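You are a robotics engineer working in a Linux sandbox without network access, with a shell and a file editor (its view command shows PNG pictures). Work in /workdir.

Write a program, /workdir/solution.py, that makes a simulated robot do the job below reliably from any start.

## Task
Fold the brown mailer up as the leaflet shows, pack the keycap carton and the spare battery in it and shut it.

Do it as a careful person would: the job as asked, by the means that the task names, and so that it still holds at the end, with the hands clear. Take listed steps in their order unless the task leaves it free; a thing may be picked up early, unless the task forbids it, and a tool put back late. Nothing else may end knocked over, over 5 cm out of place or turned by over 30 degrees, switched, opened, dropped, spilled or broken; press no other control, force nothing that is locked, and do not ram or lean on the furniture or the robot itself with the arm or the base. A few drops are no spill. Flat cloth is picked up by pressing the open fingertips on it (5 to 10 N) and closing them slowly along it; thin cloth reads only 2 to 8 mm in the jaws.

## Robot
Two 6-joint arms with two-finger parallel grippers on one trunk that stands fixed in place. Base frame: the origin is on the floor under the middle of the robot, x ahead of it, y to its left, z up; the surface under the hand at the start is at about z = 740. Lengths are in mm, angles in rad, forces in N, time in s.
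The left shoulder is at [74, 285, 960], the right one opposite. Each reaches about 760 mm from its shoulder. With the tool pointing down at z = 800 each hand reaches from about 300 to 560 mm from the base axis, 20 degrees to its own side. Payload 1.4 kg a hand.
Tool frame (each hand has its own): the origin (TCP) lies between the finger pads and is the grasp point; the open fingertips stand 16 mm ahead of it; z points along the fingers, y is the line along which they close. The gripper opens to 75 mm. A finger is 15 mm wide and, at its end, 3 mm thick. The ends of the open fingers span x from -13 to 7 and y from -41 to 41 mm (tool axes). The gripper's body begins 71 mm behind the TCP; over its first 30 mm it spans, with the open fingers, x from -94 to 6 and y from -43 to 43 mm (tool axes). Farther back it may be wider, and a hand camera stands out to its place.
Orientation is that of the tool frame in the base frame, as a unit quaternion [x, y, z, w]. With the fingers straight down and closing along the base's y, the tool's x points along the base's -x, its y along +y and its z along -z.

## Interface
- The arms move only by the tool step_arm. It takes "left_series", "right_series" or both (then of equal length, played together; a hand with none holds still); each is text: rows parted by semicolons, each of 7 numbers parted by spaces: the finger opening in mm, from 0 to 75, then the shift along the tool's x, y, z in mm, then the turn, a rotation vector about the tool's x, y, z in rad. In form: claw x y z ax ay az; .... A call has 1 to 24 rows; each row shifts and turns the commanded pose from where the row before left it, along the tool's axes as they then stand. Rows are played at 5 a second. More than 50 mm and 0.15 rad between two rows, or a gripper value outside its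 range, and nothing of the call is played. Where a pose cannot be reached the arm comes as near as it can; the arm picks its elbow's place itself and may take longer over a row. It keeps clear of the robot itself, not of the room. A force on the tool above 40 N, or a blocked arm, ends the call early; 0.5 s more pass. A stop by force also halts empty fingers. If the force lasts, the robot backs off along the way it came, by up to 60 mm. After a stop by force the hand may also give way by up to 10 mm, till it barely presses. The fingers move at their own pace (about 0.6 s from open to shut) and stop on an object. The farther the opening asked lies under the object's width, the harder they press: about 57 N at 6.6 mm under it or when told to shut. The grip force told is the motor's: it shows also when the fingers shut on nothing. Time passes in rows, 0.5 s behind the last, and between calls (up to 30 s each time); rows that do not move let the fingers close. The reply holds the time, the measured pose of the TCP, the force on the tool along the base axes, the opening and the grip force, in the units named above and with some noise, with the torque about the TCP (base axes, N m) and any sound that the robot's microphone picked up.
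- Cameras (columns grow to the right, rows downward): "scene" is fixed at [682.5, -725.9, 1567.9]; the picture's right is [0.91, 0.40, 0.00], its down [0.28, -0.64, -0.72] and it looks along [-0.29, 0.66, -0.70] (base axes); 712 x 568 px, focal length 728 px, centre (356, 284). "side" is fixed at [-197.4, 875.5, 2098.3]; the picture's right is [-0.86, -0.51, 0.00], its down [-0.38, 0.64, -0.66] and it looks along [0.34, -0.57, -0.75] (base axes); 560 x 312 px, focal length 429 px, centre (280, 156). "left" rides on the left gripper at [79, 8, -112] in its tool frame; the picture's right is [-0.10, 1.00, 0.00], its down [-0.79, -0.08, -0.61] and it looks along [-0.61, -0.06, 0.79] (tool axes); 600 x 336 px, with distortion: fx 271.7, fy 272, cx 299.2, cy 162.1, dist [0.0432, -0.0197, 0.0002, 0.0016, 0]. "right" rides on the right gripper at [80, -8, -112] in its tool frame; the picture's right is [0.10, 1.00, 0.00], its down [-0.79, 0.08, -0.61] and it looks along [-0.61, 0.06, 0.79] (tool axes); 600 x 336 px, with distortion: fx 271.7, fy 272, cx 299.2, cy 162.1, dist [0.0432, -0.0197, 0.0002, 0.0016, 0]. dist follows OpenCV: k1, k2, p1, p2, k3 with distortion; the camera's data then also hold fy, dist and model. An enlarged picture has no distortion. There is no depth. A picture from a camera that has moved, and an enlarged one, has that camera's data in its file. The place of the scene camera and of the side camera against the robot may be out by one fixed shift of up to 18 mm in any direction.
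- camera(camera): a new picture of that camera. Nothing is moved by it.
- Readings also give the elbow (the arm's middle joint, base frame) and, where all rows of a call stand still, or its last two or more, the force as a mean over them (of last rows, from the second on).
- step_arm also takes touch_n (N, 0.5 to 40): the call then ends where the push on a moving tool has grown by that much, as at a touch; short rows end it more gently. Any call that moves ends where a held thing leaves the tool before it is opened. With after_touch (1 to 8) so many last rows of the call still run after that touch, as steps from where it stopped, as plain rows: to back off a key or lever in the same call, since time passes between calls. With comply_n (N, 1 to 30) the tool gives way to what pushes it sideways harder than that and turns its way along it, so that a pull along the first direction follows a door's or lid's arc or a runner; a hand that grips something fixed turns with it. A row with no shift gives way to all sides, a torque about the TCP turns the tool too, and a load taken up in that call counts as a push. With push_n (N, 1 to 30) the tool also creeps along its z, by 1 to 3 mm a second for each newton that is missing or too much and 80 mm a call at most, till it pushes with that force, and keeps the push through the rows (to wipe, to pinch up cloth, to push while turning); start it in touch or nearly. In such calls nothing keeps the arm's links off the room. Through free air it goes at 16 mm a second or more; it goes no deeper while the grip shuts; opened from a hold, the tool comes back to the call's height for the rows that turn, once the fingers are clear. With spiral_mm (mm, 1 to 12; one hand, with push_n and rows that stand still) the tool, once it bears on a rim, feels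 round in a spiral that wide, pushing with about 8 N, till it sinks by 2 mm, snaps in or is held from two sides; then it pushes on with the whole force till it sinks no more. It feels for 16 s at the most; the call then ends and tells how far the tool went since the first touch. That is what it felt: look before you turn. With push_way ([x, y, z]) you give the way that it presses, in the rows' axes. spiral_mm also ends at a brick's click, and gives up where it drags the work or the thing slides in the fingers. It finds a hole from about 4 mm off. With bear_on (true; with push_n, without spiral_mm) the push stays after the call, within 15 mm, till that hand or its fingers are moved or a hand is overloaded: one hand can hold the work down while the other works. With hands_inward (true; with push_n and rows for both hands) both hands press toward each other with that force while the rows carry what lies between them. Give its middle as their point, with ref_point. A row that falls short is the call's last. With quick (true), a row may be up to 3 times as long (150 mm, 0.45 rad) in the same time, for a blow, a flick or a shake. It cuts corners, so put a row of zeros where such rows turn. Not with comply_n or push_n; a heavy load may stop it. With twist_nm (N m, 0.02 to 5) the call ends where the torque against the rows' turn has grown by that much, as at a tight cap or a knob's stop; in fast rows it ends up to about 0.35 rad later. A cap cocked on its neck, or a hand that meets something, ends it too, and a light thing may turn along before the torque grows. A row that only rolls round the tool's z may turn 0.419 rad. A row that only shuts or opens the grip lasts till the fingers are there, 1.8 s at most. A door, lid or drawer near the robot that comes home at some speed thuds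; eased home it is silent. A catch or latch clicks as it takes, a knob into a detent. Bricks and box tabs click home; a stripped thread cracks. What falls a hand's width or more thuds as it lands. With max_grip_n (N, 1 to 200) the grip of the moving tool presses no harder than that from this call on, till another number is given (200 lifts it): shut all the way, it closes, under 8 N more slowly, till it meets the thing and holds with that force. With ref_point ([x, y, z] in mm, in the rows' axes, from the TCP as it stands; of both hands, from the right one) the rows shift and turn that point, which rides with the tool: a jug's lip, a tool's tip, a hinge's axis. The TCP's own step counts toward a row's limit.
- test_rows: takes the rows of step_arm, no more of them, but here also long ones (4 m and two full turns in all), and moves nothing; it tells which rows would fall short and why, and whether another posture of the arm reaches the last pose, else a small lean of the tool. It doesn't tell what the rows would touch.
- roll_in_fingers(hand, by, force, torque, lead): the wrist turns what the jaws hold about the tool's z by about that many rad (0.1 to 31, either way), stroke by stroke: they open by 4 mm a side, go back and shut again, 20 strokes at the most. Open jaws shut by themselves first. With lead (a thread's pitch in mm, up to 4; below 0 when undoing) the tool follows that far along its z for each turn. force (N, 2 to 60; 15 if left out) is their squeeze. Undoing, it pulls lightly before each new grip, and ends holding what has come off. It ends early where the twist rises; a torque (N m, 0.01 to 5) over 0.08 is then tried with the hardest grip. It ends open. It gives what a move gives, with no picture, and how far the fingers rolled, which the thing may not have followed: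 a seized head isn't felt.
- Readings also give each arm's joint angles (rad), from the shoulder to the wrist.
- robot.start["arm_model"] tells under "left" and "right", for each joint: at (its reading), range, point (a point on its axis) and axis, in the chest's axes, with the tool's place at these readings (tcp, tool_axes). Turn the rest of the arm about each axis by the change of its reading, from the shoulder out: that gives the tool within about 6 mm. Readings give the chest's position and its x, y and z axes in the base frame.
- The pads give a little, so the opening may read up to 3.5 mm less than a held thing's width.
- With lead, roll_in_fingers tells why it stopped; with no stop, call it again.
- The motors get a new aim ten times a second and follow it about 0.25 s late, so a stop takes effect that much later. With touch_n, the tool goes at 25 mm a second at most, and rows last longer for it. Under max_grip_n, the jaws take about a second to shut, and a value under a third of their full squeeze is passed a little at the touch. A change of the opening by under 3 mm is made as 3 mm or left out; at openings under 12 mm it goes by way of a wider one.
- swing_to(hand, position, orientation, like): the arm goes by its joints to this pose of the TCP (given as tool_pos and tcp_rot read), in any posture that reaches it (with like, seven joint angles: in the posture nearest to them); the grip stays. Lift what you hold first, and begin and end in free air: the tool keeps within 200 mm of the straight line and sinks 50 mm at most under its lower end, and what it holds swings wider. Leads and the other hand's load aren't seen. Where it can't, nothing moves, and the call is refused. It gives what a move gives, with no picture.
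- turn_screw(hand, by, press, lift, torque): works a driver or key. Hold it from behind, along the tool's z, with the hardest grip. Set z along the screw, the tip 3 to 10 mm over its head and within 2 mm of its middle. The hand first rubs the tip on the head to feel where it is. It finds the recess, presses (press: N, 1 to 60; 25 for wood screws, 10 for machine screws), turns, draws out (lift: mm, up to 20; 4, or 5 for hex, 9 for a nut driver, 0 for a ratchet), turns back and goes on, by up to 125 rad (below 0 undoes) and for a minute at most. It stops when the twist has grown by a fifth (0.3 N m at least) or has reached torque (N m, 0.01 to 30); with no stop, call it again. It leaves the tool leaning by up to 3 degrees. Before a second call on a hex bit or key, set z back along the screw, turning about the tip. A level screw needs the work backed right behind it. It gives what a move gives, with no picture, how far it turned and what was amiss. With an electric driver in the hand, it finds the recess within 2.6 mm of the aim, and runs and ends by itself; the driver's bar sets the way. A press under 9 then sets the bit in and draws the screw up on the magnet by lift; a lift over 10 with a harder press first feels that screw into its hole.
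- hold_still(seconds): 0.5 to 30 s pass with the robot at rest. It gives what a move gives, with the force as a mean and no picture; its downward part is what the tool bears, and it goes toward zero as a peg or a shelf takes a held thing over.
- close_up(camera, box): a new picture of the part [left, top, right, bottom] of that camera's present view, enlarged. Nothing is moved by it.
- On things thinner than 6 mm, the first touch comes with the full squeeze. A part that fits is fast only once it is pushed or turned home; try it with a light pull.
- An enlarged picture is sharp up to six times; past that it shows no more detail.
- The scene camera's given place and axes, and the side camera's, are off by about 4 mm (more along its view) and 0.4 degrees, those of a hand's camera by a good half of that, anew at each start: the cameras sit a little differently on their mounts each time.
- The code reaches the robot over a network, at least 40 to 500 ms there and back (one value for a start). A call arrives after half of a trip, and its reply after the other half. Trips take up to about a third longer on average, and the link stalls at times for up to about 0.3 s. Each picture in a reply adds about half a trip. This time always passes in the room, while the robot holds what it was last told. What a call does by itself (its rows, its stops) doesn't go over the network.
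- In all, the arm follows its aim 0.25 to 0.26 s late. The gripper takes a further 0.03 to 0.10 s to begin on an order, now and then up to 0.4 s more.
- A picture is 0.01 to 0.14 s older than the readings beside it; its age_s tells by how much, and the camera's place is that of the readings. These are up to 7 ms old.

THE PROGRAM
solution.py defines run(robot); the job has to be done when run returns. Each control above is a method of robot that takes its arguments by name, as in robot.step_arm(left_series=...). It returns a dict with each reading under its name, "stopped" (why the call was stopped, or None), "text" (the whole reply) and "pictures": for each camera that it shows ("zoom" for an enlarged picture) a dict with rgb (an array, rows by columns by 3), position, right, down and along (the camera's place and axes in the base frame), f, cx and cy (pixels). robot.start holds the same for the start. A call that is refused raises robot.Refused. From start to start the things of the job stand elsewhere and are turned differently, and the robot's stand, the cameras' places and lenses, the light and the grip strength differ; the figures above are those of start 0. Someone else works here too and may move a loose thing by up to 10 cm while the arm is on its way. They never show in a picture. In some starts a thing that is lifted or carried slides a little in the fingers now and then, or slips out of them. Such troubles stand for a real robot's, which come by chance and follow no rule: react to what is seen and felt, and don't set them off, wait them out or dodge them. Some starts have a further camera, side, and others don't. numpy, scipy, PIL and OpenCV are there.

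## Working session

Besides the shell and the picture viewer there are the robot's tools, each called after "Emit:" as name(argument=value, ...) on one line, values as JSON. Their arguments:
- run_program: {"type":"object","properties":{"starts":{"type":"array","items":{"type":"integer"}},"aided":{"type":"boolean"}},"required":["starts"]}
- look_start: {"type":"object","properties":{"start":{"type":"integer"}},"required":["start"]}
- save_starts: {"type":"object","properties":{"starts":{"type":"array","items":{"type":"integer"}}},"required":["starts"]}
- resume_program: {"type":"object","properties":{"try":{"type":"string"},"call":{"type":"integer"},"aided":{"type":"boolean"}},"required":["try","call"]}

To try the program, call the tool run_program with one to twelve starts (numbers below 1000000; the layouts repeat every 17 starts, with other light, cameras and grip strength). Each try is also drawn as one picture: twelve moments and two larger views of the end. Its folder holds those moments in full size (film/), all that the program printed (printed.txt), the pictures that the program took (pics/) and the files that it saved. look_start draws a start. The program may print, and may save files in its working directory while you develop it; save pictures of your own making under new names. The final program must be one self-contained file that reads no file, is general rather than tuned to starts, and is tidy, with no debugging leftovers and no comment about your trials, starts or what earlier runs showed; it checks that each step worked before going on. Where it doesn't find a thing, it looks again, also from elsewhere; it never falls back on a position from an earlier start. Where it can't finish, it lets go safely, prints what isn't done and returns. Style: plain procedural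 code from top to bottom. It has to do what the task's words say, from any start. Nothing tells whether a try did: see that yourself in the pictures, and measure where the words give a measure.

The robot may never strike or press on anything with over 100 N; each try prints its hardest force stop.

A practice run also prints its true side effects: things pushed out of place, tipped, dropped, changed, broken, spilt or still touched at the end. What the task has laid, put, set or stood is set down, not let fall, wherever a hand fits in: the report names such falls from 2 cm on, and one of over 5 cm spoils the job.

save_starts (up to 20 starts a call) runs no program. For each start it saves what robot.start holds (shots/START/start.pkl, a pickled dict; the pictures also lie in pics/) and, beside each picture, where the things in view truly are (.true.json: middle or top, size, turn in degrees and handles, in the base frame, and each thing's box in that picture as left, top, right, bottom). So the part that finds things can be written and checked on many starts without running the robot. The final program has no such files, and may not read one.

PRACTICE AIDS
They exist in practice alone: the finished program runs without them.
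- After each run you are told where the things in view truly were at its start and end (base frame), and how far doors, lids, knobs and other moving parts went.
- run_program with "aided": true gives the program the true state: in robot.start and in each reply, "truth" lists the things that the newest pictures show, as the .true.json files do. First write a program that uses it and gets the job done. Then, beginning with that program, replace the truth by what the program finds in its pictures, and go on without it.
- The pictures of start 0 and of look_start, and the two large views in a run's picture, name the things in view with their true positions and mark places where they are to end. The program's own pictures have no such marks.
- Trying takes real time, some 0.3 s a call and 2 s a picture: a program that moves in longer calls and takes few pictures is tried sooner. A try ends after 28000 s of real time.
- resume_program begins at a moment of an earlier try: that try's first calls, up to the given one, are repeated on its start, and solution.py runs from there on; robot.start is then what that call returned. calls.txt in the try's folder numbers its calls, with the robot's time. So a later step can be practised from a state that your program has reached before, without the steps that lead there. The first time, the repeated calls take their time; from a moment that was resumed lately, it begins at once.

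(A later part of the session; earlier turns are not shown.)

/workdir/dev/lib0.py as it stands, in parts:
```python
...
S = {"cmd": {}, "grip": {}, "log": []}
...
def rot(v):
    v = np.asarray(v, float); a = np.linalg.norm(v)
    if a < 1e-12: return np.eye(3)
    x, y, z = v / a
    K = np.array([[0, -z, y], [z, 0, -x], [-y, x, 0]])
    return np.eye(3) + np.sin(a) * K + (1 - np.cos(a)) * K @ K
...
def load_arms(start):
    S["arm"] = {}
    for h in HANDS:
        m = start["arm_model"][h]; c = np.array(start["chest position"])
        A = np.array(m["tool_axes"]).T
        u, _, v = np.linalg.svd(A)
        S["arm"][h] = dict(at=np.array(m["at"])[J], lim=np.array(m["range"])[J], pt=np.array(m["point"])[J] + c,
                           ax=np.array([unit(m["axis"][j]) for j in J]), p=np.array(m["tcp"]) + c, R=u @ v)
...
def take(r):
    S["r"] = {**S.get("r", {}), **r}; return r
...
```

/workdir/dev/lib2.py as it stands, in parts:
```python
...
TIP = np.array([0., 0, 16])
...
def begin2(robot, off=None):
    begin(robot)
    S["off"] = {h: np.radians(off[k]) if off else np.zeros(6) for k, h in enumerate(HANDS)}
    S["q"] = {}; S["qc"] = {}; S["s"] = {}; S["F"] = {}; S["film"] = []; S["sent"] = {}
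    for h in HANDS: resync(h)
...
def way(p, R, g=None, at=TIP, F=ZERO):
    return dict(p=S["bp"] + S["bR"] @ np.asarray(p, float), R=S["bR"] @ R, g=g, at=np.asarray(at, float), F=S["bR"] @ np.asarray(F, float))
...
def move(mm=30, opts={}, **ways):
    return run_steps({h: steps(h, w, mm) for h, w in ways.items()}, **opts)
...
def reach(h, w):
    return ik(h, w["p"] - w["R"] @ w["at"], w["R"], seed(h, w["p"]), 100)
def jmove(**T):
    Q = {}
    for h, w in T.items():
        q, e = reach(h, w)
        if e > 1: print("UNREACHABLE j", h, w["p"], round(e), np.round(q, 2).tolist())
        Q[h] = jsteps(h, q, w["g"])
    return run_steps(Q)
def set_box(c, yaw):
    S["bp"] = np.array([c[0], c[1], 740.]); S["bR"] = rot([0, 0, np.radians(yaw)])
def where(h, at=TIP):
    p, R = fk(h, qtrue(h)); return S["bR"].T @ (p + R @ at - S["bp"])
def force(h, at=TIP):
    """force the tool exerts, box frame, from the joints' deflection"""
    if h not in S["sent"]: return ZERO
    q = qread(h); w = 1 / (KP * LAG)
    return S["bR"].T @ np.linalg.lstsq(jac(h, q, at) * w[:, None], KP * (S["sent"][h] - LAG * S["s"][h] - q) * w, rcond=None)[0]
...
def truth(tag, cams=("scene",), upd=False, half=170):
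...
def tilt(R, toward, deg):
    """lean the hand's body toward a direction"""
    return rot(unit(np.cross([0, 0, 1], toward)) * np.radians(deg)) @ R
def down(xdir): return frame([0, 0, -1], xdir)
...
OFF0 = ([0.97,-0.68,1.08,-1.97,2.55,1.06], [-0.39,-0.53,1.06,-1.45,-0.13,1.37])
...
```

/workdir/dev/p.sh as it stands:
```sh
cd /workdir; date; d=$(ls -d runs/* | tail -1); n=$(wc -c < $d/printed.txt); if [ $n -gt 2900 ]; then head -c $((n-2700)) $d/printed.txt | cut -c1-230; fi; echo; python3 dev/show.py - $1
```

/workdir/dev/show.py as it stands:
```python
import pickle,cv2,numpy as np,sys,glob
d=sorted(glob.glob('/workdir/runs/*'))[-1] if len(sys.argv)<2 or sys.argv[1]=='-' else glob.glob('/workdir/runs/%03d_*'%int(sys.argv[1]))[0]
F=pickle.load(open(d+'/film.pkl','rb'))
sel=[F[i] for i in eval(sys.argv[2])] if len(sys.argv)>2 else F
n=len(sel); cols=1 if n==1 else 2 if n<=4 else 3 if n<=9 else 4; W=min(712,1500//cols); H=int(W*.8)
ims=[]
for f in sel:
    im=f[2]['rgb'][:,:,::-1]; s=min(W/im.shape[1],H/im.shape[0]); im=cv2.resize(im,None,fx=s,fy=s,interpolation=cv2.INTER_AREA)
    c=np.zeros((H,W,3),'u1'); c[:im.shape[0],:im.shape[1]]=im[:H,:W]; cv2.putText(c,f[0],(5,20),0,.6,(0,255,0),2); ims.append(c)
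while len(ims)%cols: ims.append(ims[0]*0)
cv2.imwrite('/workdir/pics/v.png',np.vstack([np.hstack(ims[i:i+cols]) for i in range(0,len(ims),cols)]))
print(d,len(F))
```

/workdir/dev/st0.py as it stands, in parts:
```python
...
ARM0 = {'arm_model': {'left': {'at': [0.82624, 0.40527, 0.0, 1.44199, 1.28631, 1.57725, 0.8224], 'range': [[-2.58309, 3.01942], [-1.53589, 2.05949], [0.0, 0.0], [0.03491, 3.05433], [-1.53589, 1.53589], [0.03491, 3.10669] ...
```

Emit:
run_program(starts=[0], aided=true)

```text
start 0: the program ran to its end; ended at 76 s after 66 calls; force stops 0; side effects: spares box is still touched; picture: runs/014_start0/film.png
truly, at the start (base frame, mm): brown mailer middle [357.0, -96.0, 741.0], turned -88.0 degrees; keycap carton middle [335.0, -398.0, 748.0], turned -5.0 degrees; brown mailer inside top [361.0, -96.0, 743.0], turned -88.0 degrees; spare battery middle [322.0, 237.0, 749.0], turned -27.0 degrees; brown mailer left front ear middle [271.0, 10.0, 741.0], turned to -0.0 degrees (shut 90.0, open 0.0); brown mailer left outer wall middle [354.0, 23.0, 741.0], turned to -0.0 degrees (shut 90.0, open 0.0); brown mailer left wall top middle [353.0, 56.0, 741.0], turned to 0.0 degrees (shut 90.0, open 0.0); brown mailer left inner wall middle [352.0, 90.0, 741.0], turned to 0.0 degrees (shut 90.0, open 0.0); brown mailer front wall middle [273.0, -99.0, 741.0], turned to 0.0 degrees (shut 90.0, open 0.0); brown mailer left back ear middle [437.0, 15.0, 741.0], turned to 0.0 degrees (shut 90.0, open 0.0); brown mailer back wall middle [442.0, -94.0, 741.0], turned to -0.0 degrees (shut 90.0, open 0.0); brown mailer right front ear middle [277.0, -207.0, 741.0], turned to -0.0 degrees (shut 90.0, open 0.0); brown mailer left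 lid wing middle [522.0, 8.0, 741.0], turned to 0.0 degrees (shut 90.0, open 0.0); brown mailer right outer wall middle [360.0, -215.0, 741.0], turned to -0.0 degrees (shut 90.0, open 0.0); brown mailer lid middle [524.0, -92.0, 741.0], turned to -0.0 degrees (shut 90.0, open 0.0); brown mailer right back ear middle [443.0, -203.0, 741.0], turned to 0.0 degrees (shut 90.0, open 0.0)
truly, at the end (base frame, mm): brown mailer middle [363.0, -98.0, 741.0], turned -86.0 degrees; keycap carton middle [335.0, -398.0, 748.0], turned -5.0 degrees; brown mailer inside top [367.0, -98.0, 743.0], turned -86.0 degrees; spare battery middle [322.0, 237.0, 749.0], turned -27.0 degrees; brown mailer left outer wall middle [355.0, 20.0, 742.0], turned to 0.6 degrees (shut 90.0, open 0.0); brown mailer right front ear middle [288.0, -212.0, 742.0], turned to -0.0 degrees (shut 90.0, open 0.0); brown mailer left back ear middle [439.0, 16.0, 742.0], turned to 0.9 degrees (shut 90.0, open 0.0); brown mailer left wall top middle [353.0, 54.0, 742.0], turned to -0.0 degrees (shut 90.0, open 0.0); brown mailer front wall middle [279.0, -104.0, 742.0], turned to 0.0 degrees (shut 90.0, open 0.0); brown mailer left front ear middle [273.0, 5.0, 742.0], turned to 0.0 degrees (shut 90.0, open 0.0); brown mailer back wall middle [448.0, -93.0, 741.0], turned to 0.0 degrees (shut 90.0, open 0.0); brown mailer left inner wall middle [351.0, 87.0, 742.0], turned to -0.0 degrees (shut 90.0, open 0.0); brown mailer right outer wall middle [371.0, -217.0, 742.0], turned to 0.1 degrees (shut 90.0, open 0.0); brown mailer right wall top middle [373.0, -251.0, 742.0], turned to -0.0 degrees (shut 90.0, open 0.0); brown mailer left lid wing middle [524.0, 12.0, 742.0], turned to 0.7 degrees (shut 90.0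, open 0.0); brown mailer right inner wall middle [376.0, -284.0, 742.0], turned to -0.0 degrees (shut 90.0, open 0.0)
truly, parts that move: brown mailer left front ear turns from 90 (shut) to 0 (open) degrees: -0 at the start, -0 to -0 on the way, 0 at the end; brown mailer left outer wall turns from 90 (shut) to 0 (open) degrees: -0 at the start, -0 to 0.8 on the way, 0.6 at the end; brown mailer left wall top turns from 90 (shut) to 0 (open) degrees: 0 at the start, 0 to 0 on the way, -0 at the end; brown mailer left inner wall turns from 90 (shut) to 0 (open) degrees: 0 at the start, 0 to 0 on the way, -0 at the end; brown mailer front wall turns from 90 (shut) to 0 (open) degrees: 0 at the start, 0 to 10.5 on the way, 0 at the end; brown mailer left back ear turns from 90 (shut) to 0 (open) degrees: 0 at the start, 0 to 0.9 on the way, 0.9 at the end; brown mailer back wall turns from 90 (shut) to 0 (open) degrees: -0 at the start, -0 to 0.1 on the way, 0 at the end; brown mailer right front ear turns from 90 (shut) to 0 (open) degrees: -0 at the start, -0.1 to 3.4 on the way, -0 at the end
 [  72.8 -128.7   24.4] [-0.1  0.1  0.3]
pad 3 down [  1.5 -70.   -0.8] push [ -2.5 -50.7  -0.2] [-0.1  2.  -1.5]
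  up 1 [ -2.6 -51.    1.4] [-0.1  2.  -0.8]
  up 4 [ -2.4 -50.6   2.8] [-0.3  1.7  1.5]
  up 8 [ -5.  -43.4   6.6] [-0.3  0.7  1.4]
  up 14 [ -9.2 -35.4  14.6] [ 0.1 -0.2  1.1]
[pad 3 t=34] box [1.6 4.5 1. ] yaw -86 tilt 0  | L [-75.5  17.1   1. ] [  0.2  -1.  -19.6] R [ 62.8 -52.4  20.4] [ 0.1 -0.3  0.8]
[released t=35] box [1.6 4.5 1. ] yaw -86 tilt 0  | L [-75.5  17.1   1. ] [  0.2  -1.  -19.6] R [ 72.5 -88.8  26.7] [-0.1 -0.2  1.4]
pad 7 down [  1.9 -69.2  -0.6] push [  0.6 -48.2   0.3] [-0.7  5.2 -0.7]
  up 1 [  1.2 -47.7   0.6] [-1.1  4.8  2. ]
  up 4 [  1.9 -47.2   3.4] [-1.3  4.9  2.2]
  up 8 [  2.4 -45.9   6.2] [-1.6  4.6  3.9]
  up 14 [  2.3 -45.3  12. ] [-1.6  4.3  4.1]
[pad 7 t=46] box [1.7 6.5 2. ] yaw -85 tilt 1 FW=10 | L [-75.5  17.8   1.4] [  0.4  -1.  -19.9] R [ 74.1 -62.1  16.6] [-1.6  3.8  3.9]
[released t=48] box [1.7 6.5 1. ] yaw -85 tilt 0  | L [-75.4  17.8   1.3] [  0.3  -1.  -19.8] R [ 72.6 -90.6  26.9] [0.2 0.1 0.2]
  ear up 1 [36.6  1.5  1.9] [-0.5  0.4 -0.1]
  ear up 4 [34.2  4.1  4.3] [0.1 0.2 1.2]
  ear up 8 [34.  4.  8.] [0.1 0.1 1.6]
  ear up 14 [33.3  4.4 14.2] [0. 0. 1.]
  ear up 20 [31.5  3.8 20.1] [-0.   0.   1.1]
  ear up 26 [27.7  4.  25.1] [0.2 0.  2.2]
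[ear t=64] box [1.7 6.5 1. ] yaw -85 tilt 0  | L [-75.5  17.9   1.1] [  0.3  -1.  -19.8] R [115.2 -81.   24.9] [0.2 0.  2.2]
[released t=66] box [1.7 6.5 1. ] yaw -85 tilt 0  | L [-75.5  17.9   1.1] [  0.3  -1.  -19.8] R [147.7 -87.9   0.6] [0.2 0.4 2.8]
[arc 20 t=69] box [1.6 5.5 1. ] yaw -86 tilt 0 RFE=3 | L [-75.9  17.7   1. ] [  0.3  -1.  -19.6] R [140.1 -84.8   2.6] [-4.9 -0.3  1.1]
[arc 40 t=71] box [0.6 4.5 1. ] yaw -86 tilt 0  | L [-76.   17.6   1.3] [  0.5  -1.  -19.9] R [116.4 -86.8  18.9] [-0.2  0.2  1.2]
[arc 60 t=72] box [0.6 4.5 1. ] yaw -86 tilt 0  | L [-76.   17.6   1.3] [  0.5  -1.  -19.9] R [104.6 -84.   28.4] [ 0.3 -0.   0.6]
[arc 80 t=73] box [0.6 4.5 1. ] yaw -86 tilt 0  | L [-76.   17.6   1.3] [  0.6  -0.9 -20. ] R [ 93.4 -83.9  32. ] [ 0.2 -0.3  0.4]
[arc 100 t=74] box [0.6 4.5 1. ] yaw -86 tilt 0  | L [-76.   17.6   1.3] [  0.6  -0.9 -20. ] R [ 80.1 -82.8  32.8] [ 0.6 -0.2  1. ]
[arc 120 t=76] box [0.6 4.5 1. ] yaw -86 tilt 0  | L [-76.   17.6   1.3] [  0.6  -0.9 -19.9] R [ 69.  -85.9  27.7] [ 1.4 -0.   2.6]
[end t=76] box [0.6 4.5 1. ] yaw -86 tilt 0  | L [-76.   17.6   1.3] [  0.6  -0.9 -19.9] R [ 69.  -85.9  27.7] [ 1.4 -0.   2.6]
```

```bash
cd /workdir; sh dev/p.sh
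```

```text
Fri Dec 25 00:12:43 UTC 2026
[hold t=8] box [ 0.5 -0.5  1. ] yaw -88 tilt 0  | L [-75.8  15.8   1.1] [  0.2  -0.9 -18.8] R [ 485.9 -108.8  194.8] [0. 0. 0.]
outer0 7 down [  0.2 -72.4  -0.8] push [  2.  -51.6   1.6] [-0.7  5.9 -2. ]
  up 1 [  2.8 -50.4   2.1] [-1.2  5.2  1.2]
  up 4 [-10.2 -26.2  10.2] [-0.5  2.6 -0.5]
  up 8 [-21.6  -6.4  19.3] [ 0.2 -0.1  0.5]
  up 14 [-20.9  -6.8  25.2] [ 0.2 -0.4  0.9]
[outer0 7 t=22] box [1.6 4.5 1. ] ya

/workdir/runs/014_start0 16
```

```bash
cd /workdir; cat > dev/box.py <<'EOF'
def mirrored(half): return half + [(-x, y) for x, y in half[::-1]]
def panels():
    """name: (parent, point on the crease, direction from the crease outward, outline)"""
    P = {"base": (None, None, None, mirrored([(86, -54), (88.3, -54), (88.3, 54), (86, 54)])),
         "front": ("base", (0, -54), (0, -1), mirrored([(0.1, -103.6), (5.5, -105), (9.3, -109), (10.8, -114.7), (85, -114.7), (85, -54)])),
         "back": ("base", (0, 54), (0, 1), mirrored([(85, 54), (85, 115)])),
         "lid": ("back", (0, 115), (0, 1), mirrored([(76.7, 115), (76.7, 220)])),
         "tuck": ("lid", (0, 220), (0, 1), mirrored([(73, 220), (73, 252), (71.3, 261), (66.5, 268.5), (59, 273.5), (50, 275.3)]))}
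    for s, k in ((1, "R"), (-1, "L")):
        side = lambda pts: [(s * x, y) for x, y in pts][::s]
        ear = [(85, 57), (131.8, 57), (135, 60.4), (135, 97), (109.8, 111.4), (85, 112.9)]
        P["fear" + k] = ("front", (s * 85, 0), (s, 0), side([(x, -y) for x, y in ear[::-1]]))
        P["bear" + k] = ("back", (s * 85, 0), (s, 0), side(ear))
        P["wing" + k] = ("lid", (s * 76.7, 0), (s, 0), side([(76.7, 118), (86, 119.5), (94, 123.5), (102, 130), (129, 162.3), (129, 195.2), (76.7, 213.8)]))
        P["outer" + k] = ("base", (s * 88.3, 0), (s, 0), side([(88.3, -55.4), (149.3, -55.4), (149.3, 55.4), (88.3, 55.4)]))
        P["top" + k] = ("outer" + k, (s * 149.3, 0), (s, 0), side([(149.3, -51.6), (156.1, -51.6), (156.1, 51.6), (149.3, 51.6)]))
        P["inner" + k] = ("top" + k, (s * 156.1, 0), (s, 0), side([(156.1, -51.4), (215.3, -48.4), (215.3, -38), (218, -36), (218, -21), (215.3, -19), (215.3, 19), (218, 21), (218, 36), (215.3, 38), (215.3, 48.4), (156.1, 51.4)]))
    return P
PANELS = panels()
def folded(angle):
    """each panel's turn and shift in the box frame; flat points lie at z = 1.5"""
    T = {"base": (np.eye(3), np.zeros(3))}
    for n, (parent, at, out, _) in PANELS.items():
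        if parent:
            Q = rot(np.radians(angle.get(n, 0)) * np.array([out[1], -out[0], 0.])); a = np.array([*at, 1.5]); R, t = T[parent]
            T[n] = (R @ Q, R @ (a - Q @ a) + t)
    return T
EOF
cat > dev/clear.py <<'EOF'
import cv2
from scipy.spatial import cKDTree
def grid(a, b, s=5): return np.linspace(a, b, max(2, int(abs(b - a) / s) + 1))
def hand_pts(h, g):
    P = []
    for b in grid(0, 87, 4):
        t = min(24, 2.5 + .167 * b if b < 27 else 7 + .4 * (b - 27))
        for x in grid(max(-94, -6 - .93 * b - max(0, b - 47) * .4), 6.5):
            for y in (g / 2, g / 2 + t): P += [(x, y, 16 - b), (x, -y, 16 - b)]
    nf = len(P)
    for x in grid(-94, 6, 8):
        for y in grid(-43, 43, 8): P += [(x, y, -71), (x, y, -101), (x, y, -86)]
    for z in grid(-101, -240, 10):
        for a in grid(0, 6.1, .35): P.append((-44 + 36 * np.cos(a), 36 * np.sin(a), z))
    c = np.array([79, 8 if h == "left" else -8, -112.]); al = np.array([-.61, 0, .79]); dn = np.array([-.79, 0, -.61])
    for a in (-15, 0, 15):
        for b in (-15, 0, 15):
            for d in (-30, -15, 0): P.append(c + a * dn + [0, b, 0] + d * al)
    for t in grid(0, 1, .1):
        for y in (-8, 8): P.append(np.array([0, y, -115]) * (1 - t) + (c - 20 * al + [0, y, 0]) * t)
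    return np.array(P, float), nf
FLAT = {}
for n, (_, _, _, o) in PANELS.items():
    o = np.array(o, "f4"); lo, hi = o.min(0), o.max(0)
    pts = [(x, y, 1.5) for x in grid(lo[0], hi[0], 3) for y in grid(lo[1], hi[1], 3) if cv2.pointPolygonTest(o, (float(x), float(y)), True) > -.5]
    FLAT[n] = np.array(pts)
def hand_box(h, p, R, g, at):
    P, nf = hand_pts(h, g); return (P - at) @ R.T + p, P, nf
def report(tag, angle, free=25, **H):
    """H: hand=(p,R,g,at) in the box frame; the last `free` mm of the fingers are left out"""
    T = folded(angle); s = tag; W = {}
    for h, (p, R, g, at) in H.items():
        X, P, nf = hand_box(h, np.array(p, float), R, g, at); W[h] = X; tree = cKDTree(X[P[:, 2] < 16 - free])
        d = sorted((tree.query(FLAT[n] @ T[n][0].T + T[n][1])[0].min() - 1.5, n) for n in PANELS if n != "base" and abs(T[n][0][2, 2] - 1) + abs(T[n][1][2]) > .01)
        w = way(p, R, g, at); q, e = reach(h, w); lim = S["arm"][h]["lim"]
        s += " | %s e%.0f lim%.2f q3=%.2f z%.0f " % (h[0], e, np.minimum(q - lim[:, 0], lim[:, 1] - q).min(), q[2], X[nf:, 2].min()) + " ".join("%s:%.0f" % (n, v) for v, n in d if v < 15)
        Xw = X @ S["bR"].T + S["bp"]; s += " xmin%.0f" % Xw[:, 0].min()
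    if len(W) == 2: s += " | gap %.0f" % cKDTree(W["left"]).query(W["right"])[0].min()
    print(s)
EOF
cat > dev/off.py <<'EOF'
for f in ('lib0','lib2','st0','box','clear'): exec(open('/workdir/dev/%s.py'%f).read())
load_arms(ARM0)
EOF
cat > dev/t1.py <<'EOF'
exec(open('/workdir/dev/off.py').read())
set_box([358.5, -97.5], -88.6)
for RL,pl in ((tilt(down([-.6,-.8,0]),[-.8,.6,0],35),[20,35,3]),(tilt(down([-.3,-1,0]),[-1,.3,0],40),[20,35,3]),(tilt(down([-1,-.3,0]),[-1,-.3,0],35),[20,35,3])):
  for a in (0,30,60,90):
    R=tilt(down([1,0,0]),[0,-1,0],8); at=TIP+[0,np.sign(-R[1,1])*15,0]
    report('a%d'%a,{'front':a},left=(pl,RL,0,TIP),right=([45,-54-61*np.cos(np.radians(a)),61*np.sin(np.radians(a))],R,30,at))
EOF
python3 dev/t1.py
```

```text
a0 | l e21 lim0.40 q3=0.53 z50  xmin349 | r e0 lim0.63 q3=2.42 z82  xmin188 | gap 79
a30 | l e21 lim0.40 q3=0.53 z50  xmin349 | r e0 lim0.69 q3=2.37 z113  xmin196 | gap 74
a60 | l e21 lim0.40 q3=0.53 z50  xmin349 | r e0 lim0.78 q3=2.27 z135  xmin218 | gap 66
a90 | l e21 lim0.40 q3=0.53 z50  xmin349 | r e0 lim0.89 q3=2.16 z143  xmin249 | gap 54
a0 | l e0 lim0.88 q3=1.07 z42  xmin311 | r e0 lim0.63 q3=2.42 z82  xmin188 | gap 46
a30 | l e0 lim0.88 q3=1.07 z42  xmin311 | r e0 lim0.69 q3=2.37 z113  xmin196 | gap 45
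a60 | l e0 lim0.88 q3=1.07 z42  xmin311 | r e0 lim0.78 q3=2.27 z135  xmin218 | gap 48
a90 | l e0 lim0.88 q3=1.07 z42  xmin311 | r e0 lim0.89 q3=2.16 z143  xmin249 | gap 47
a0 | l e0 lim1.17 q3=1.54 z48  xmin324 | r e0 lim0.63 q3=2.42 z82  xmin188 | gap 43
a30 | l e0 lim1.17 q3=1.54 z48  xmin324 | r e0 lim0.69 q3=2.37 z113  xmin196 | gap 38
a60 | l e0 lim1.17 q3=1.54 z48  xmin324 | r e0 lim0.78 q3=2.27 z135  xmin218 | gap 22
a90 | l e0 lim1.17 q3=1.54 z48  xmin324 | r e0 lim0.89 q3=2.16 z143  xmin249 | gap 0
```

```bash
cd /workdir; cat > dev/e9.py <<'EOF'
def run(robot):
    begin2(robot, OFF0); set_box([358.5, -97.5], -88.6)
    RL = tilt(down([-.3, -1, 0]), [-1, .3, 0], 40); PL = [20, 33, 2]
    X = 42; L = 61; R = tilt(down([1, 0, 0]), [0, -1, 0], 8); at = TIP + [0, np.sign(-R[1, 1]) * 15, 0]
    T = lambda r, z, f=0, fz=0: way([X, -54 - r, z], R, 30, at, [0, f, fz])
    A = lambda a, f, fz, r=L: T(r * np.cos(np.radians(a)), r * np.sin(np.radians(a)) - 1, f, fz)
    K = lambda f: way(PL, RL, 0, F=[0, -f, -20])
    jmove(left=way([20, 33, 60], RL, 0), right=T(L + 7, 40))
    move(left=[way([20, 33, 15], RL), dict(way(PL, RL), mm=5), K(0)], right=[T(L + 7, 10), dict(T(L + 7, -1), mm=4)])
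    move(right=[T(L - 1, -1), dict(T(L - 1, -2, 7), n=4)], left=[K(0), K(0), dict(K(4), n=4)], mm=4)
    print("push", where("right", at), force("right", at))
    for a, fz in ((8, 3), (16, 3), (30, 2), (45, 1), (60, 0), (85, 0)):
        move(right=[A(a, 7, fz)], mm=3)
        truth("a %d" % a, ("right",)); print("   ", where("right", at), force("right", at))
    truth("up")
    move(right=[way([X, -57, 35], down([1, 0, 0]), 30, at, [0, 6, -5])], mm=5)
    truth("deep", ("right", "scene")); print("   ", where("right", at), force("right", at))
EOF
cat dev/lib0.py dev/lib2.py dev/st0.py dev/e9.py > solution.py
```

```text
(no output)
```

Emit:
run_program(starts=[0], aided=true)

```text
start 0: the program ran to its end; ended at 22 s after 19 calls; force stops 0; side effects: spares box is still touched; picture: runs/015_start0/film.png
truly, at the start (base frame, mm): brown mailer middle [357.0, -96.0, 741.0], turned -88.0 degrees; keycap carton middle [335.0, -398.0, 748.0], turned -5.0 degrees; brown mailer inside top [361.0, -96.0, 743.0], turned -88.0 degrees; spare battery middle [322.0, 237.0, 749.0], turned -27.0 degrees; brown mailer left front ear middle [271.0, 10.0, 741.0], turned to -0.0 degrees (shut 90.0, open 0.0); brown mailer left outer wall middle [354.0, 23.0, 741.0], turned to -0.0 degrees (shut 90.0, open 0.0); brown mailer left wall top middle [353.0, 56.0, 741.0], turned to 0.0 degrees (shut 90.0, open 0.0); brown mailer left inner wall middle [352.0, 90.0, 741.0], turned to 0.0 degrees (shut 90.0, open 0.0); brown mailer front wall middle [273.0, -99.0, 741.0], turned to 0.0 degrees (shut 90.0, open 0.0); brown mailer left back ear middle [437.0, 15.0, 741.0], turned to 0.0 degrees (shut 90.0, open 0.0); brown mailer back wall middle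 [442.0, -94.0, 741.0], turned to -0.0 degrees (shut 90.0, open 0.0); brown mailer right front ear middle [277.0, -207.0, 741.0], turned to -0.0 degrees (shut 90.0, open 0.0); brown mailer left lid wing middle [522.0, 8.0, 741.0], turned to 0.0 degrees (shut 90.0, open 0.0); brown mailer right outer wall middle [360.0, -215.0, 741.0], turned to -0.0 degrees (shut 90.0, open 0.0); brown mailer lid middle [524.0, -92.0, 741.0], turned to -0.0 degrees (shut 90.0, open 0.0); brown mailer right back ear middle [443.0, -203.0, 741.0], turned to 0.0 degrees (shut 90.0, open 0.0)
truly, at the end (base frame, mm): brown mailer middle [357.0, -96.0, 741.0], turned -88.0 degrees; keycap carton middle [335.0, -398.0, 748.0], turned -5.0 degrees; brown mailer inside top [361.0, -96.0, 743.0], turned -88.0 degrees; spare battery middle [322.0, 237.0, 749.0], turned -27.0 degrees; brown mailer back wall middle [441.0, -94.0, 741.0], turned to 0.0 degrees (shut 90.0, open 0.0); brown mailer front wall middle [273.0, -99.0, 742.0], turned to -0.0 degrees (shut 90.0, open 0.0); brown mailer right outer wall middle [360.0, -215.0, 741.0], turned to 0.0 degrees (shut 90.0, open 0.0); brown mailer right back ear middle [443.0, -203.0, 742.0], turned to 0.0 degrees (shut 90.0, open 0.0); brown mailer right front ear middle [277.0, -207.0, 741.0], turned to 0.0 degrees (shut 90.0, open 0.0); brown mailer left back ear middle [437.0, 15.0, 742.0], turned to 0.0 degrees (shut 90.0, open 0.0); brown mailer left outer wall middle [353.0, 23.0, 742.0], turned to 0.0 degrees (shut 90.0, open 0.0); brown mailer lid middle [524.0, -92.0, 742.0], turned to -0.0 degrees (shut 90.0, open 0.0); brown mailer right wall top middle [361.0, -249.0, 742.0], turned to -0.0 degrees (shut 90.0, open 0.0); brown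 mailer right lid wing middle [527.0, -191.0, 742.0], turned to 0.0 degrees (shut 90.0, open 0.0); brown mailer right inner wall middle [362.0, -283.0, 742.0], turned to -0.0 degrees (shut 90.0, open 0.0); brown mailer left wall top middle [353.0, 56.0, 742.0], turned to -0.0 degrees (shut 90.0, open 0.0)
truly, parts that move: brown mailer left front ear turns from 90 (shut) to 0 (open) degrees: -0 at the start, -0 to -0 on the way, -0 at the end; brown mailer left outer wall turns from 90 (shut) to 0 (open) degrees: -0 at the start, -0 to -0 on the way, 0 at the end; brown mailer left wall top turns from 90 (shut) to 0 (open) degrees: 0 at the start, 0 to 0 on the way, -0 at the end; brown mailer left inner wall turns from 90 (shut) to 0 (open) degrees: 0 at the start, 0 to 0 on the way, 0 at the end; brown mailer front wall turns from 90 (shut) to 0 (open) degrees: 0 at the start, 0 to 7.4 on the way, -0 at the end; brown mailer left back ear turns from 90 (shut) to 0 (open) degrees: 0 at the start, 0 to 0 on the way, 0 at the end; brown mailer back wall turns from 90 (shut) to 0 (open) degrees: -0 at the start, -0 to -0 on the way, 0 at the end; brown mailer right front ear turns from 90 (shut) to 0 (open) degrees: -0 at the start, -0 to -0 on the way, 0 at the end
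push [  41.5 -111.5    1.3] [ 0.2  7.  -2.8]
[a 8 t=10] box [-1.5 -1.5  1. ] yaw -88 tilt 0 FW=7 | L [16.3 26.7 -1.6] [ -0.7  -4.3 -18.2] R [ 41.5 -96.   11.3] [-0.3  6.6  2. ]
    [  41.5 -110.8    9.1] [-0.3  6.7  1.9]
[a 16 t=11] box [-1.5 -1.5  1. ] yaw -88 tilt 0  | L [16.3 26.6 -1.5] [ -0.7  -4.3 -18.2] R [ 23.7 -52.7  37.3] [ 0.1  1.4 -1.1]
    [ 23.5 -66.9  32.7] [ 0.1  1.4 -1.4]
[a 30 t=13] box [-1.5 -1.5  1. ] yaw -88 tilt 0  | L [16.3 26.6 -1.5] [ -0.7  -4.3 -18.2] R [ 22.5 -46.   47.8] [ 0.4  0.2 -0.1]
    [ 22.3 -60.3  43. ] [0.4 0.1 0. ]
[a 45 t=15] box [-1.5 -1.5  1. ] yaw -88 tilt 0  | L [16.3 26.6 -1.5] [ -0.7  -4.3 -18.2] R [ 25.  -36.1  61. ] [ 0.1  0.  -0.1]
    [ 24.9 -50.4  56.3] [ 0.1 -0.  -0. ]
[a 60 t=17] box [-1.5 -1.5  1. ] yaw -88 tilt 0  | L [16.3 26.5 -1.5] [ -0.6  -4.2 -18.3] R [ 25.4 -24.7  69.8] [ 0.2  0.4 -0.9]
    [ 25.2 -39.   65.1] [ 0.2  0.3 -0.8]
[a 85 t=20] box [-1.5 -1.5  1. ] yaw -88 tilt 0  | L [16.3 26.4 -1.5] [ -0.6  -4.2 -18.3] R [26.7  2.5 78.6] [-0.   0.5 -0.6]
    [ 26.6 -11.8  73.9] [ 0.   0.5 -0.6]
[up t=20] box [-1.5 -1.5  1. ] yaw -88 tilt 0  | L [16.3 26.4 -1.5] [ -0.6  -4.2 -18.3] R [26.7  2.5 78.6] [-0.   0.5 -0.6]
[deep t=22] box [-1.5 -1.5  1. ] yaw -88 tilt 0  | L [16.3 26.4 -1.5] [ -0.6  -4.2 -18.3] R [28.9 -0.6 37.7] [-0.1  0.3 -0.1]
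    [ 29.  -15.5  35.5] [-0.1  0.3 -0.2]
```

```bash
cd /workdir; sh dev/p.sh
```

```text
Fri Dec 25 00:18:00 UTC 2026

/workdir/runs/015_start0 9
```

View /workdir/pics/v.png

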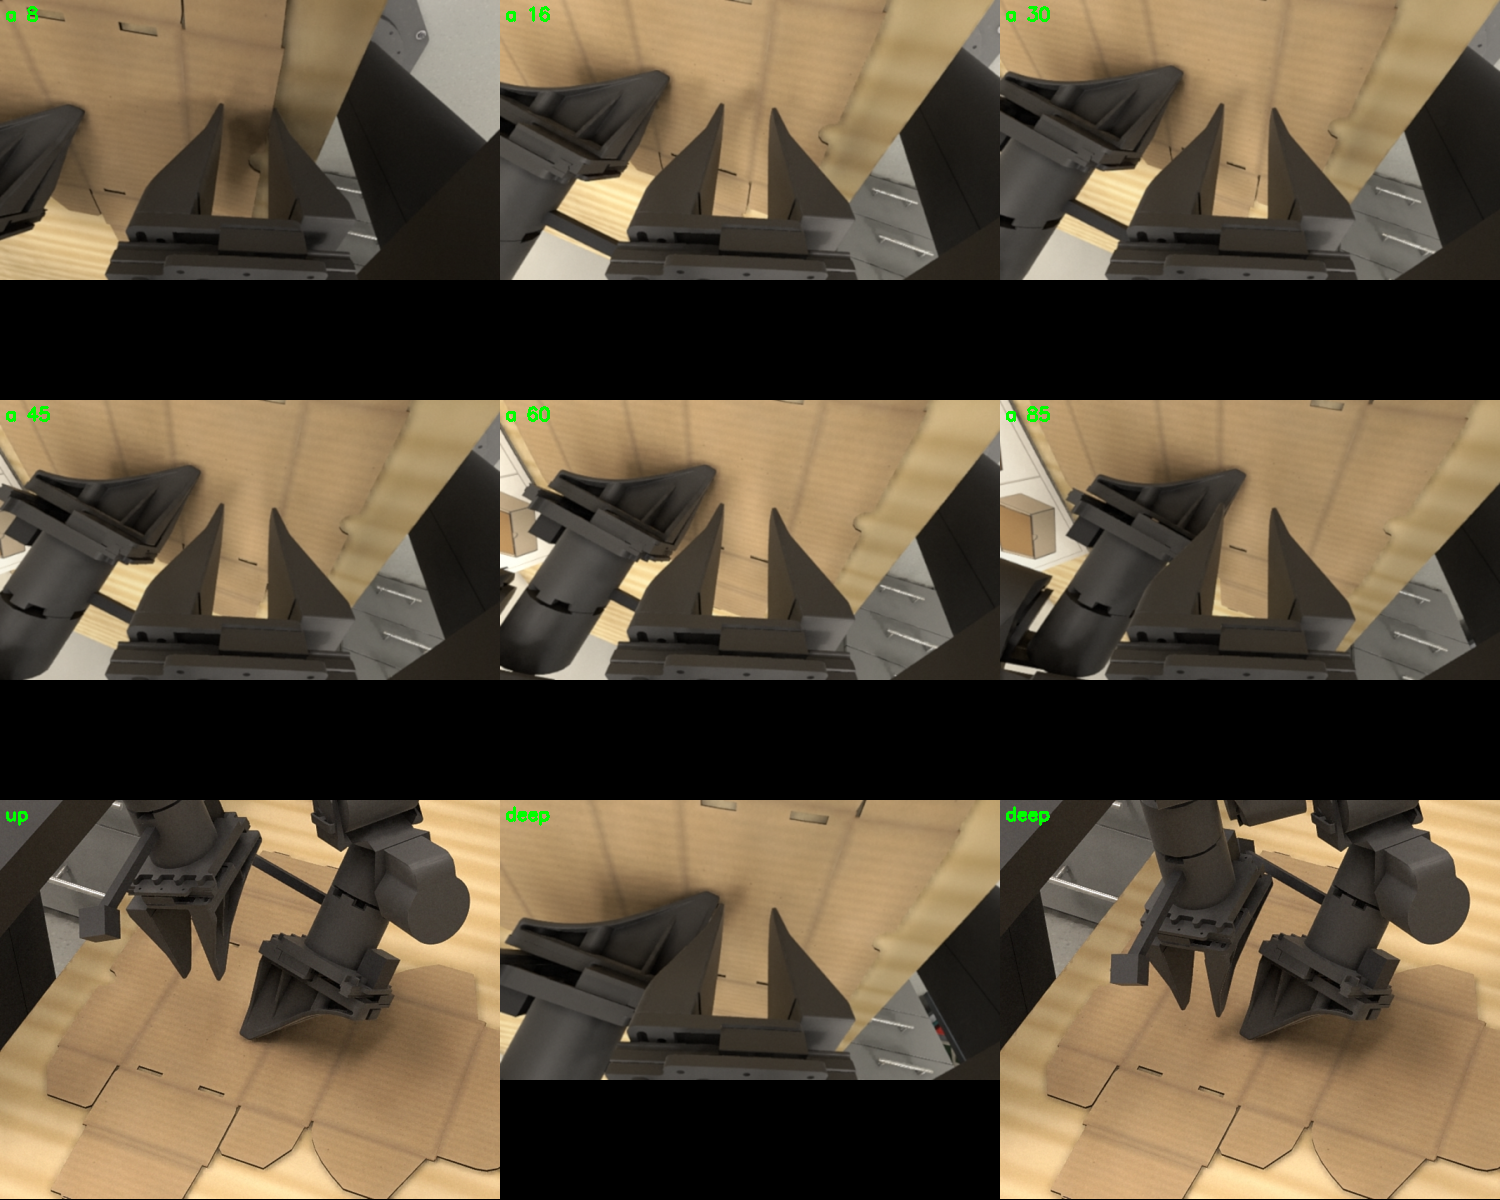

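```bash
cd /workdir; cat > dev/e9.py <<'EOF'
import os
def variant():
    for k in range(99):
        try: os.mkdir("/workdir/dev/var/%d" % k); return k
        except FileExistsError: pass
def run(robot):
    try: k = variant()
    except Exception as e: print(e); k = 0
    lean, g, f, mm = [(3, 70, 7, 4), (3, 70, 12, 4), (8, 30, 12, 4), (3, 70, 12, 12)][k]; print("variant", k, time.time() % 1000)
    begin2(robot, OFF0); set_box([358.5, -97.5], -88.6)
    RL = tilt(down([-.3, -1, 0]), [-1, .3, 0], 40); PL = [20, 38, 2]
    X = 42; L = 61; R = tilt(down([1, 0, 0]), [0, -1, 0], lean); sy = np.sign(-R[1, 1])
    T = lambda r, z, f=0, fz=0, g=g: way([X, -54 - r, z], R, g, TIP + [0, sy * g / 2, 0], [0, f, fz])
    A = lambda a, f, fz, r=L: T(r * np.cos(np.radians(a)), r * np.sin(np.radians(a)) - 2, f, fz)
    K = lambda f: way(PL, RL, 0, F=[0, -f, -22]); at = TIP + [0, sy * g / 2, 0]
    jmove(left=way([20, 38, 60], RL, 0), right=T(L + 7, 40))
    move(left=[way([20, 38, 15], RL), dict(way(PL, RL), mm=5), K(0)], right=[T(L + 7, 10), dict(T(L + 7, -1), mm=4)])
    move(right=[T(L - 1, -1), dict(T(L - 1, -2, f), n=5)], left=[K(0), K(0), dict(K(f * .6), n=5)], mm=4)
    print("push", where("right", at), force("right", at))
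    move(right=[A(a, f * np.cos(np.radians(a)) + 3.5 * np.sin(np.radians(a)), 3.5 * np.cos(np.radians(a)) - f * np.sin(np.radians(a)), L - 2) for a in (8, 16, 30, 45)], mm=mm)
    print("   ", where("right", at), force("right", at))
    truth("up", ("right",))
EOF
rm -rf dev/var; mkdir -m 777 dev/var; cat dev/lib0.py dev/lib2.py dev/st0.py dev/e9.py > solution.py
```

```text
(no output)
```

Emit:
run_program(starts=[0,0,0,0], aided=true)

```text
start 0: the program ran to its end; ended at 12 s after 5 calls; force stops 0; side effects: spares box is still touched; picture: runs/016_start0/film.png
truly, at the start (base frame, mm): brown mailer middle [357.0, -96.0, 741.0], turned -88.0 degrees; keycap carton middle [335.0, -398.0, 748.0], turned -5.0 degrees; brown mailer inside top [361.0, -96.0, 743.0], turned -88.0 degrees; spare battery middle [322.0, 237.0, 749.0], turned -27.0 degrees; brown mailer left front ear middle [271.0, 10.0, 741.0], turned to -0.0 degrees (shut 90.0, open 0.0); brown mailer left outer wall middle [354.0, 23.0, 741.0], turned to -0.0 degrees (shut 90.0, open 0.0); brown mailer left wall top middle [353.0, 56.0, 741.0], turned to 0.0 degrees (shut 90.0, open 0.0); brown mailer left inner wall middle [352.0, 90.0, 741.0], turned to 0.0 degrees (shut 90.0, open 0.0); brown mailer front wall middle [273.0, -99.0, 741.0], turned to 0.0 degrees (shut 90.0, open 0.0); brown mailer left back ear middle [437.0, 15.0, 741.0], turned to 0.0 degrees (shut 90.0, open 0.0); brown mailer back wall middle [442.0, -94.0, 741.0], turned to -0.0 degrees (shut 90.0, open 0.0); brown mailer right front ear middle [277.0, -207.0, 741.0], turned to -0.0 degrees (shut 90.0, open 0.0); brown mailer left lid wing middle [522.0, 8.0, 741.0], turned to 0.0 degrees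 (shut 90.0, open 0.0); brown mailer right outer wall middle [360.0, -215.0, 741.0], turned to -0.0 degrees (shut 90.0, open 0.0); brown mailer lid middle [524.0, -92.0, 741.0], turned to -0.0 degrees (shut 90.0, open 0.0); brown mailer right back ear middle [443.0, -203.0, 741.0], turned to 0.0 degrees (shut 90.0, open 0.0)
truly, at the end (base frame, mm): brown mailer middle [357.0, -96.0, 741.0], turned -88.0 degrees; keycap carton middle [335.0, -398.0, 748.0], turned -5.0 degrees; brown mailer inside top [361.0, -96.0, 743.0], turned -88.0 degrees; spare battery middle [322.0, 237.0, 749.0], turned -27.0 degrees; brown mailer back wall middle [442.0, -94.0, 741.0], turned to 0.0 degrees (shut 90.0, open 0.0); brown mailer front wall middle [273.0, -99.0, 742.0], turned to -0.0 degrees (shut 90.0, open 0.0); brown mailer right back ear middle [443.0, -203.0, 742.0], turned to 0.0 degrees (shut 90.0, open 0.0); brown mailer right outer wall middle [360.0, -215.0, 742.0], turned to 0.0 degrees (shut 90.0, open 0.0); brown mailer left back ear middle [437.0, 15.0, 742.0], turned to 0.0 degrees (shut 90.0, open 0.0); brown mailer right front ear middle [277.0, -207.0, 742.0], turned to 0.0 degrees (shut 90.0, open 0.0); brown mailer lid middle [524.0, -92.0, 742.0], turned to -0.0 degrees (shut 90.0, open 0.0); brown mailer left outer wall middle [354.0, 23.0, 742.0], turned to 0.0 degrees (shut 90.0, open 0.0); brown mailer right wall top middle [361.0, -249.0, 742.0], turned to -0.0 degrees (shut 90.0, open 0.0); brown mailer right lid wing middle [527.0, -191.0, 742.0], turned to 0.0 degrees (shut 90.0, open 0.0); brown mailer left front ear middle [271.0, 10.0, 742.0], turned to 0.0 degrees (shut 90.0, open 0.0); brown mailer left wall top middle [353.0, 56.0, 742.0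], turned to -0.0 degrees (shut 90.0, open 0.0)
truly, parts that move: brown mailer left front ear turns from 90 (shut) to 0 (open) degrees: -0 at the start, -0 to -0 on the way, 0 at the end; brown mailer left outer wall turns from 90 (shut) to 0 (open) degrees: -0 at the start, -0 to -0 on the way, 0 at the end; brown mailer left wall top turns from 90 (shut) to 0 (open) degrees: 0 at the start, 0 to 0 on the way, -0 at the end; brown mailer left inner wall turns from 90 (shut) to 0 (open) degrees: 0 at the start, 0 to 0 on the way, 0 at the end; brown mailer front wall turns from 90 (shut) to 0 (open) degrees: 0 at the start, 0 to 0.1 on the way, -0 at the end; brown mailer left back ear turns from 90 (shut) to 0 (open) degrees: 0 at the start, 0 to 0 on the way, 0 at the end; brown mailer back wall turns from 90 (shut) to 0 (open) degrees: -0 at the start, -0 to -0 on the way, 0 at the end; brown mailer right front ear turns from 90 (shut) to 0 (open) degrees: -0 at the start, -0 to -0 on the way, 0 at the end
variant 0 963.4969112873077
push [  42.6 -111.2    1. ] [-0.1  6.6 -2.3]
    [ 23.8 -43.2  44.4] [ 0.2  0.  -0.1]
[up t=12] box [-1.5 -1.5  1. ] yaw -88 tilt 0  | L [15.9 31.9 -2. ] [ -0.6  -4.6 -20.3] R [23.9 -9.3 53. ] [ 0.2  0.1 -0.3]
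```

```bash
cd /workdir; ls dev/var; ls runs | tail -4
```

```text
0
013_start0
014_start0
015_start0
016_start0
```

```bash
cd /workdir; cat > dev/e9.py <<'EOF'
def run(robot):
    begin2(robot, OFF0); set_box([358.5, -97.5], -88.6)
    RL = tilt(down([-.3, -1, 0]), [-1, .3, 0], 40); PL = [20, 38, 2]
    X = 42; L = 61; u = np.array([0, -1., 0])
    K = lambda f: way(PL, RL, 0, F=[0, -f, -22])
    jmove(left=way([20, 38, 60], RL, 0))
    move(left=[way([20, 38, 15], RL), dict(way(PL, RL), mm=5), K(0)])
    for face, lean, roll, g, f, fd in [("pad", 3, 0, 70, 7, 7), ("pad", 3, 0, 70, 12, 7), ("pad", 3, 0, 70, 4, 5), ("pad", 3, 15, 70, 7, 5), ("pad", 3, -15, 70, 7, 5), ("pad", 12, 0, 70, 7, 5),
                                       ("out", 0, 0, 0, 7, 5), ("out", 8, 0, 0, 7, 5), ("out", -5, 0, 20, 7, 5), ("out", 8, 0, 0, 12, 5)]:
        R = tilt(tilt(down([1, 0, 0]), [1, 0, 0], roll), u, lean); sy = np.sign(-R[1, 1])
        at = TIP + ([0, sy * g / 2, 0] if face == "pad" else [0, -sy * (g / 2 + 2.5), 0])
        T = lambda r, z, f=0, fz=0: way([X, -54 - r, z], R, g, at, [0, f, fz])
        A = lambda a: T((L - 3) * np.cos(np.radians(a)), L * np.sin(np.radians(a)) - 1, f * np.cos(np.radians(a)) + min(a / 3, 3) * np.sin(np.radians(a)), min(a / 3, 3) * np.cos(np.radians(a)) - f * np.sin(np.radians(a)))
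        jmove(right=T(L + 7, 25))
        move(right=[T(L + 7, 8), dict(T(L + 7, -1), mm=4), dict(T(L - 1, -1), mm=4), dict(T(L - 2, -1, f), n=4), dict(T(L - 2, -1, f, -fd), n=2)], left=[dict(K(0), n=6), dict(K(f * .6), n=4)])
        s = "%s lean %d roll %d f %d: push %s %s" % (face, lean, roll, f, where("right", at), force("right", at))
        for a in (5, 10, 16, 24):
            move(right=[A(a)], mm=2)
            r = take(robot.camera(camera="right")); fw = [t["now"] for t in r["truth"] if t["name"].endswith("front wall")]
            s += "\n    a%d: FW %s %s %s" % (a, fw, where("right", at), force("right", at))
            if fw and fw[0] < 1.5: break
        print(s)
        move(right=[T(L + 10, 25)], left=[K(0)], mm=12)
        if fw and fw[0] > 12: move(right=[T(L + 10, 40), T(L - 15, 40), T(L - 15, 0), T(L - 15, 0, 0, -4), T(L - 15, 15), T(L + 8, 15)], mm=20)
    truth("end")
EOF
cat dev/lib0.py dev/lib2.py dev/st0.py dev/e9.py > solution.py
```

```text
(no output)
```

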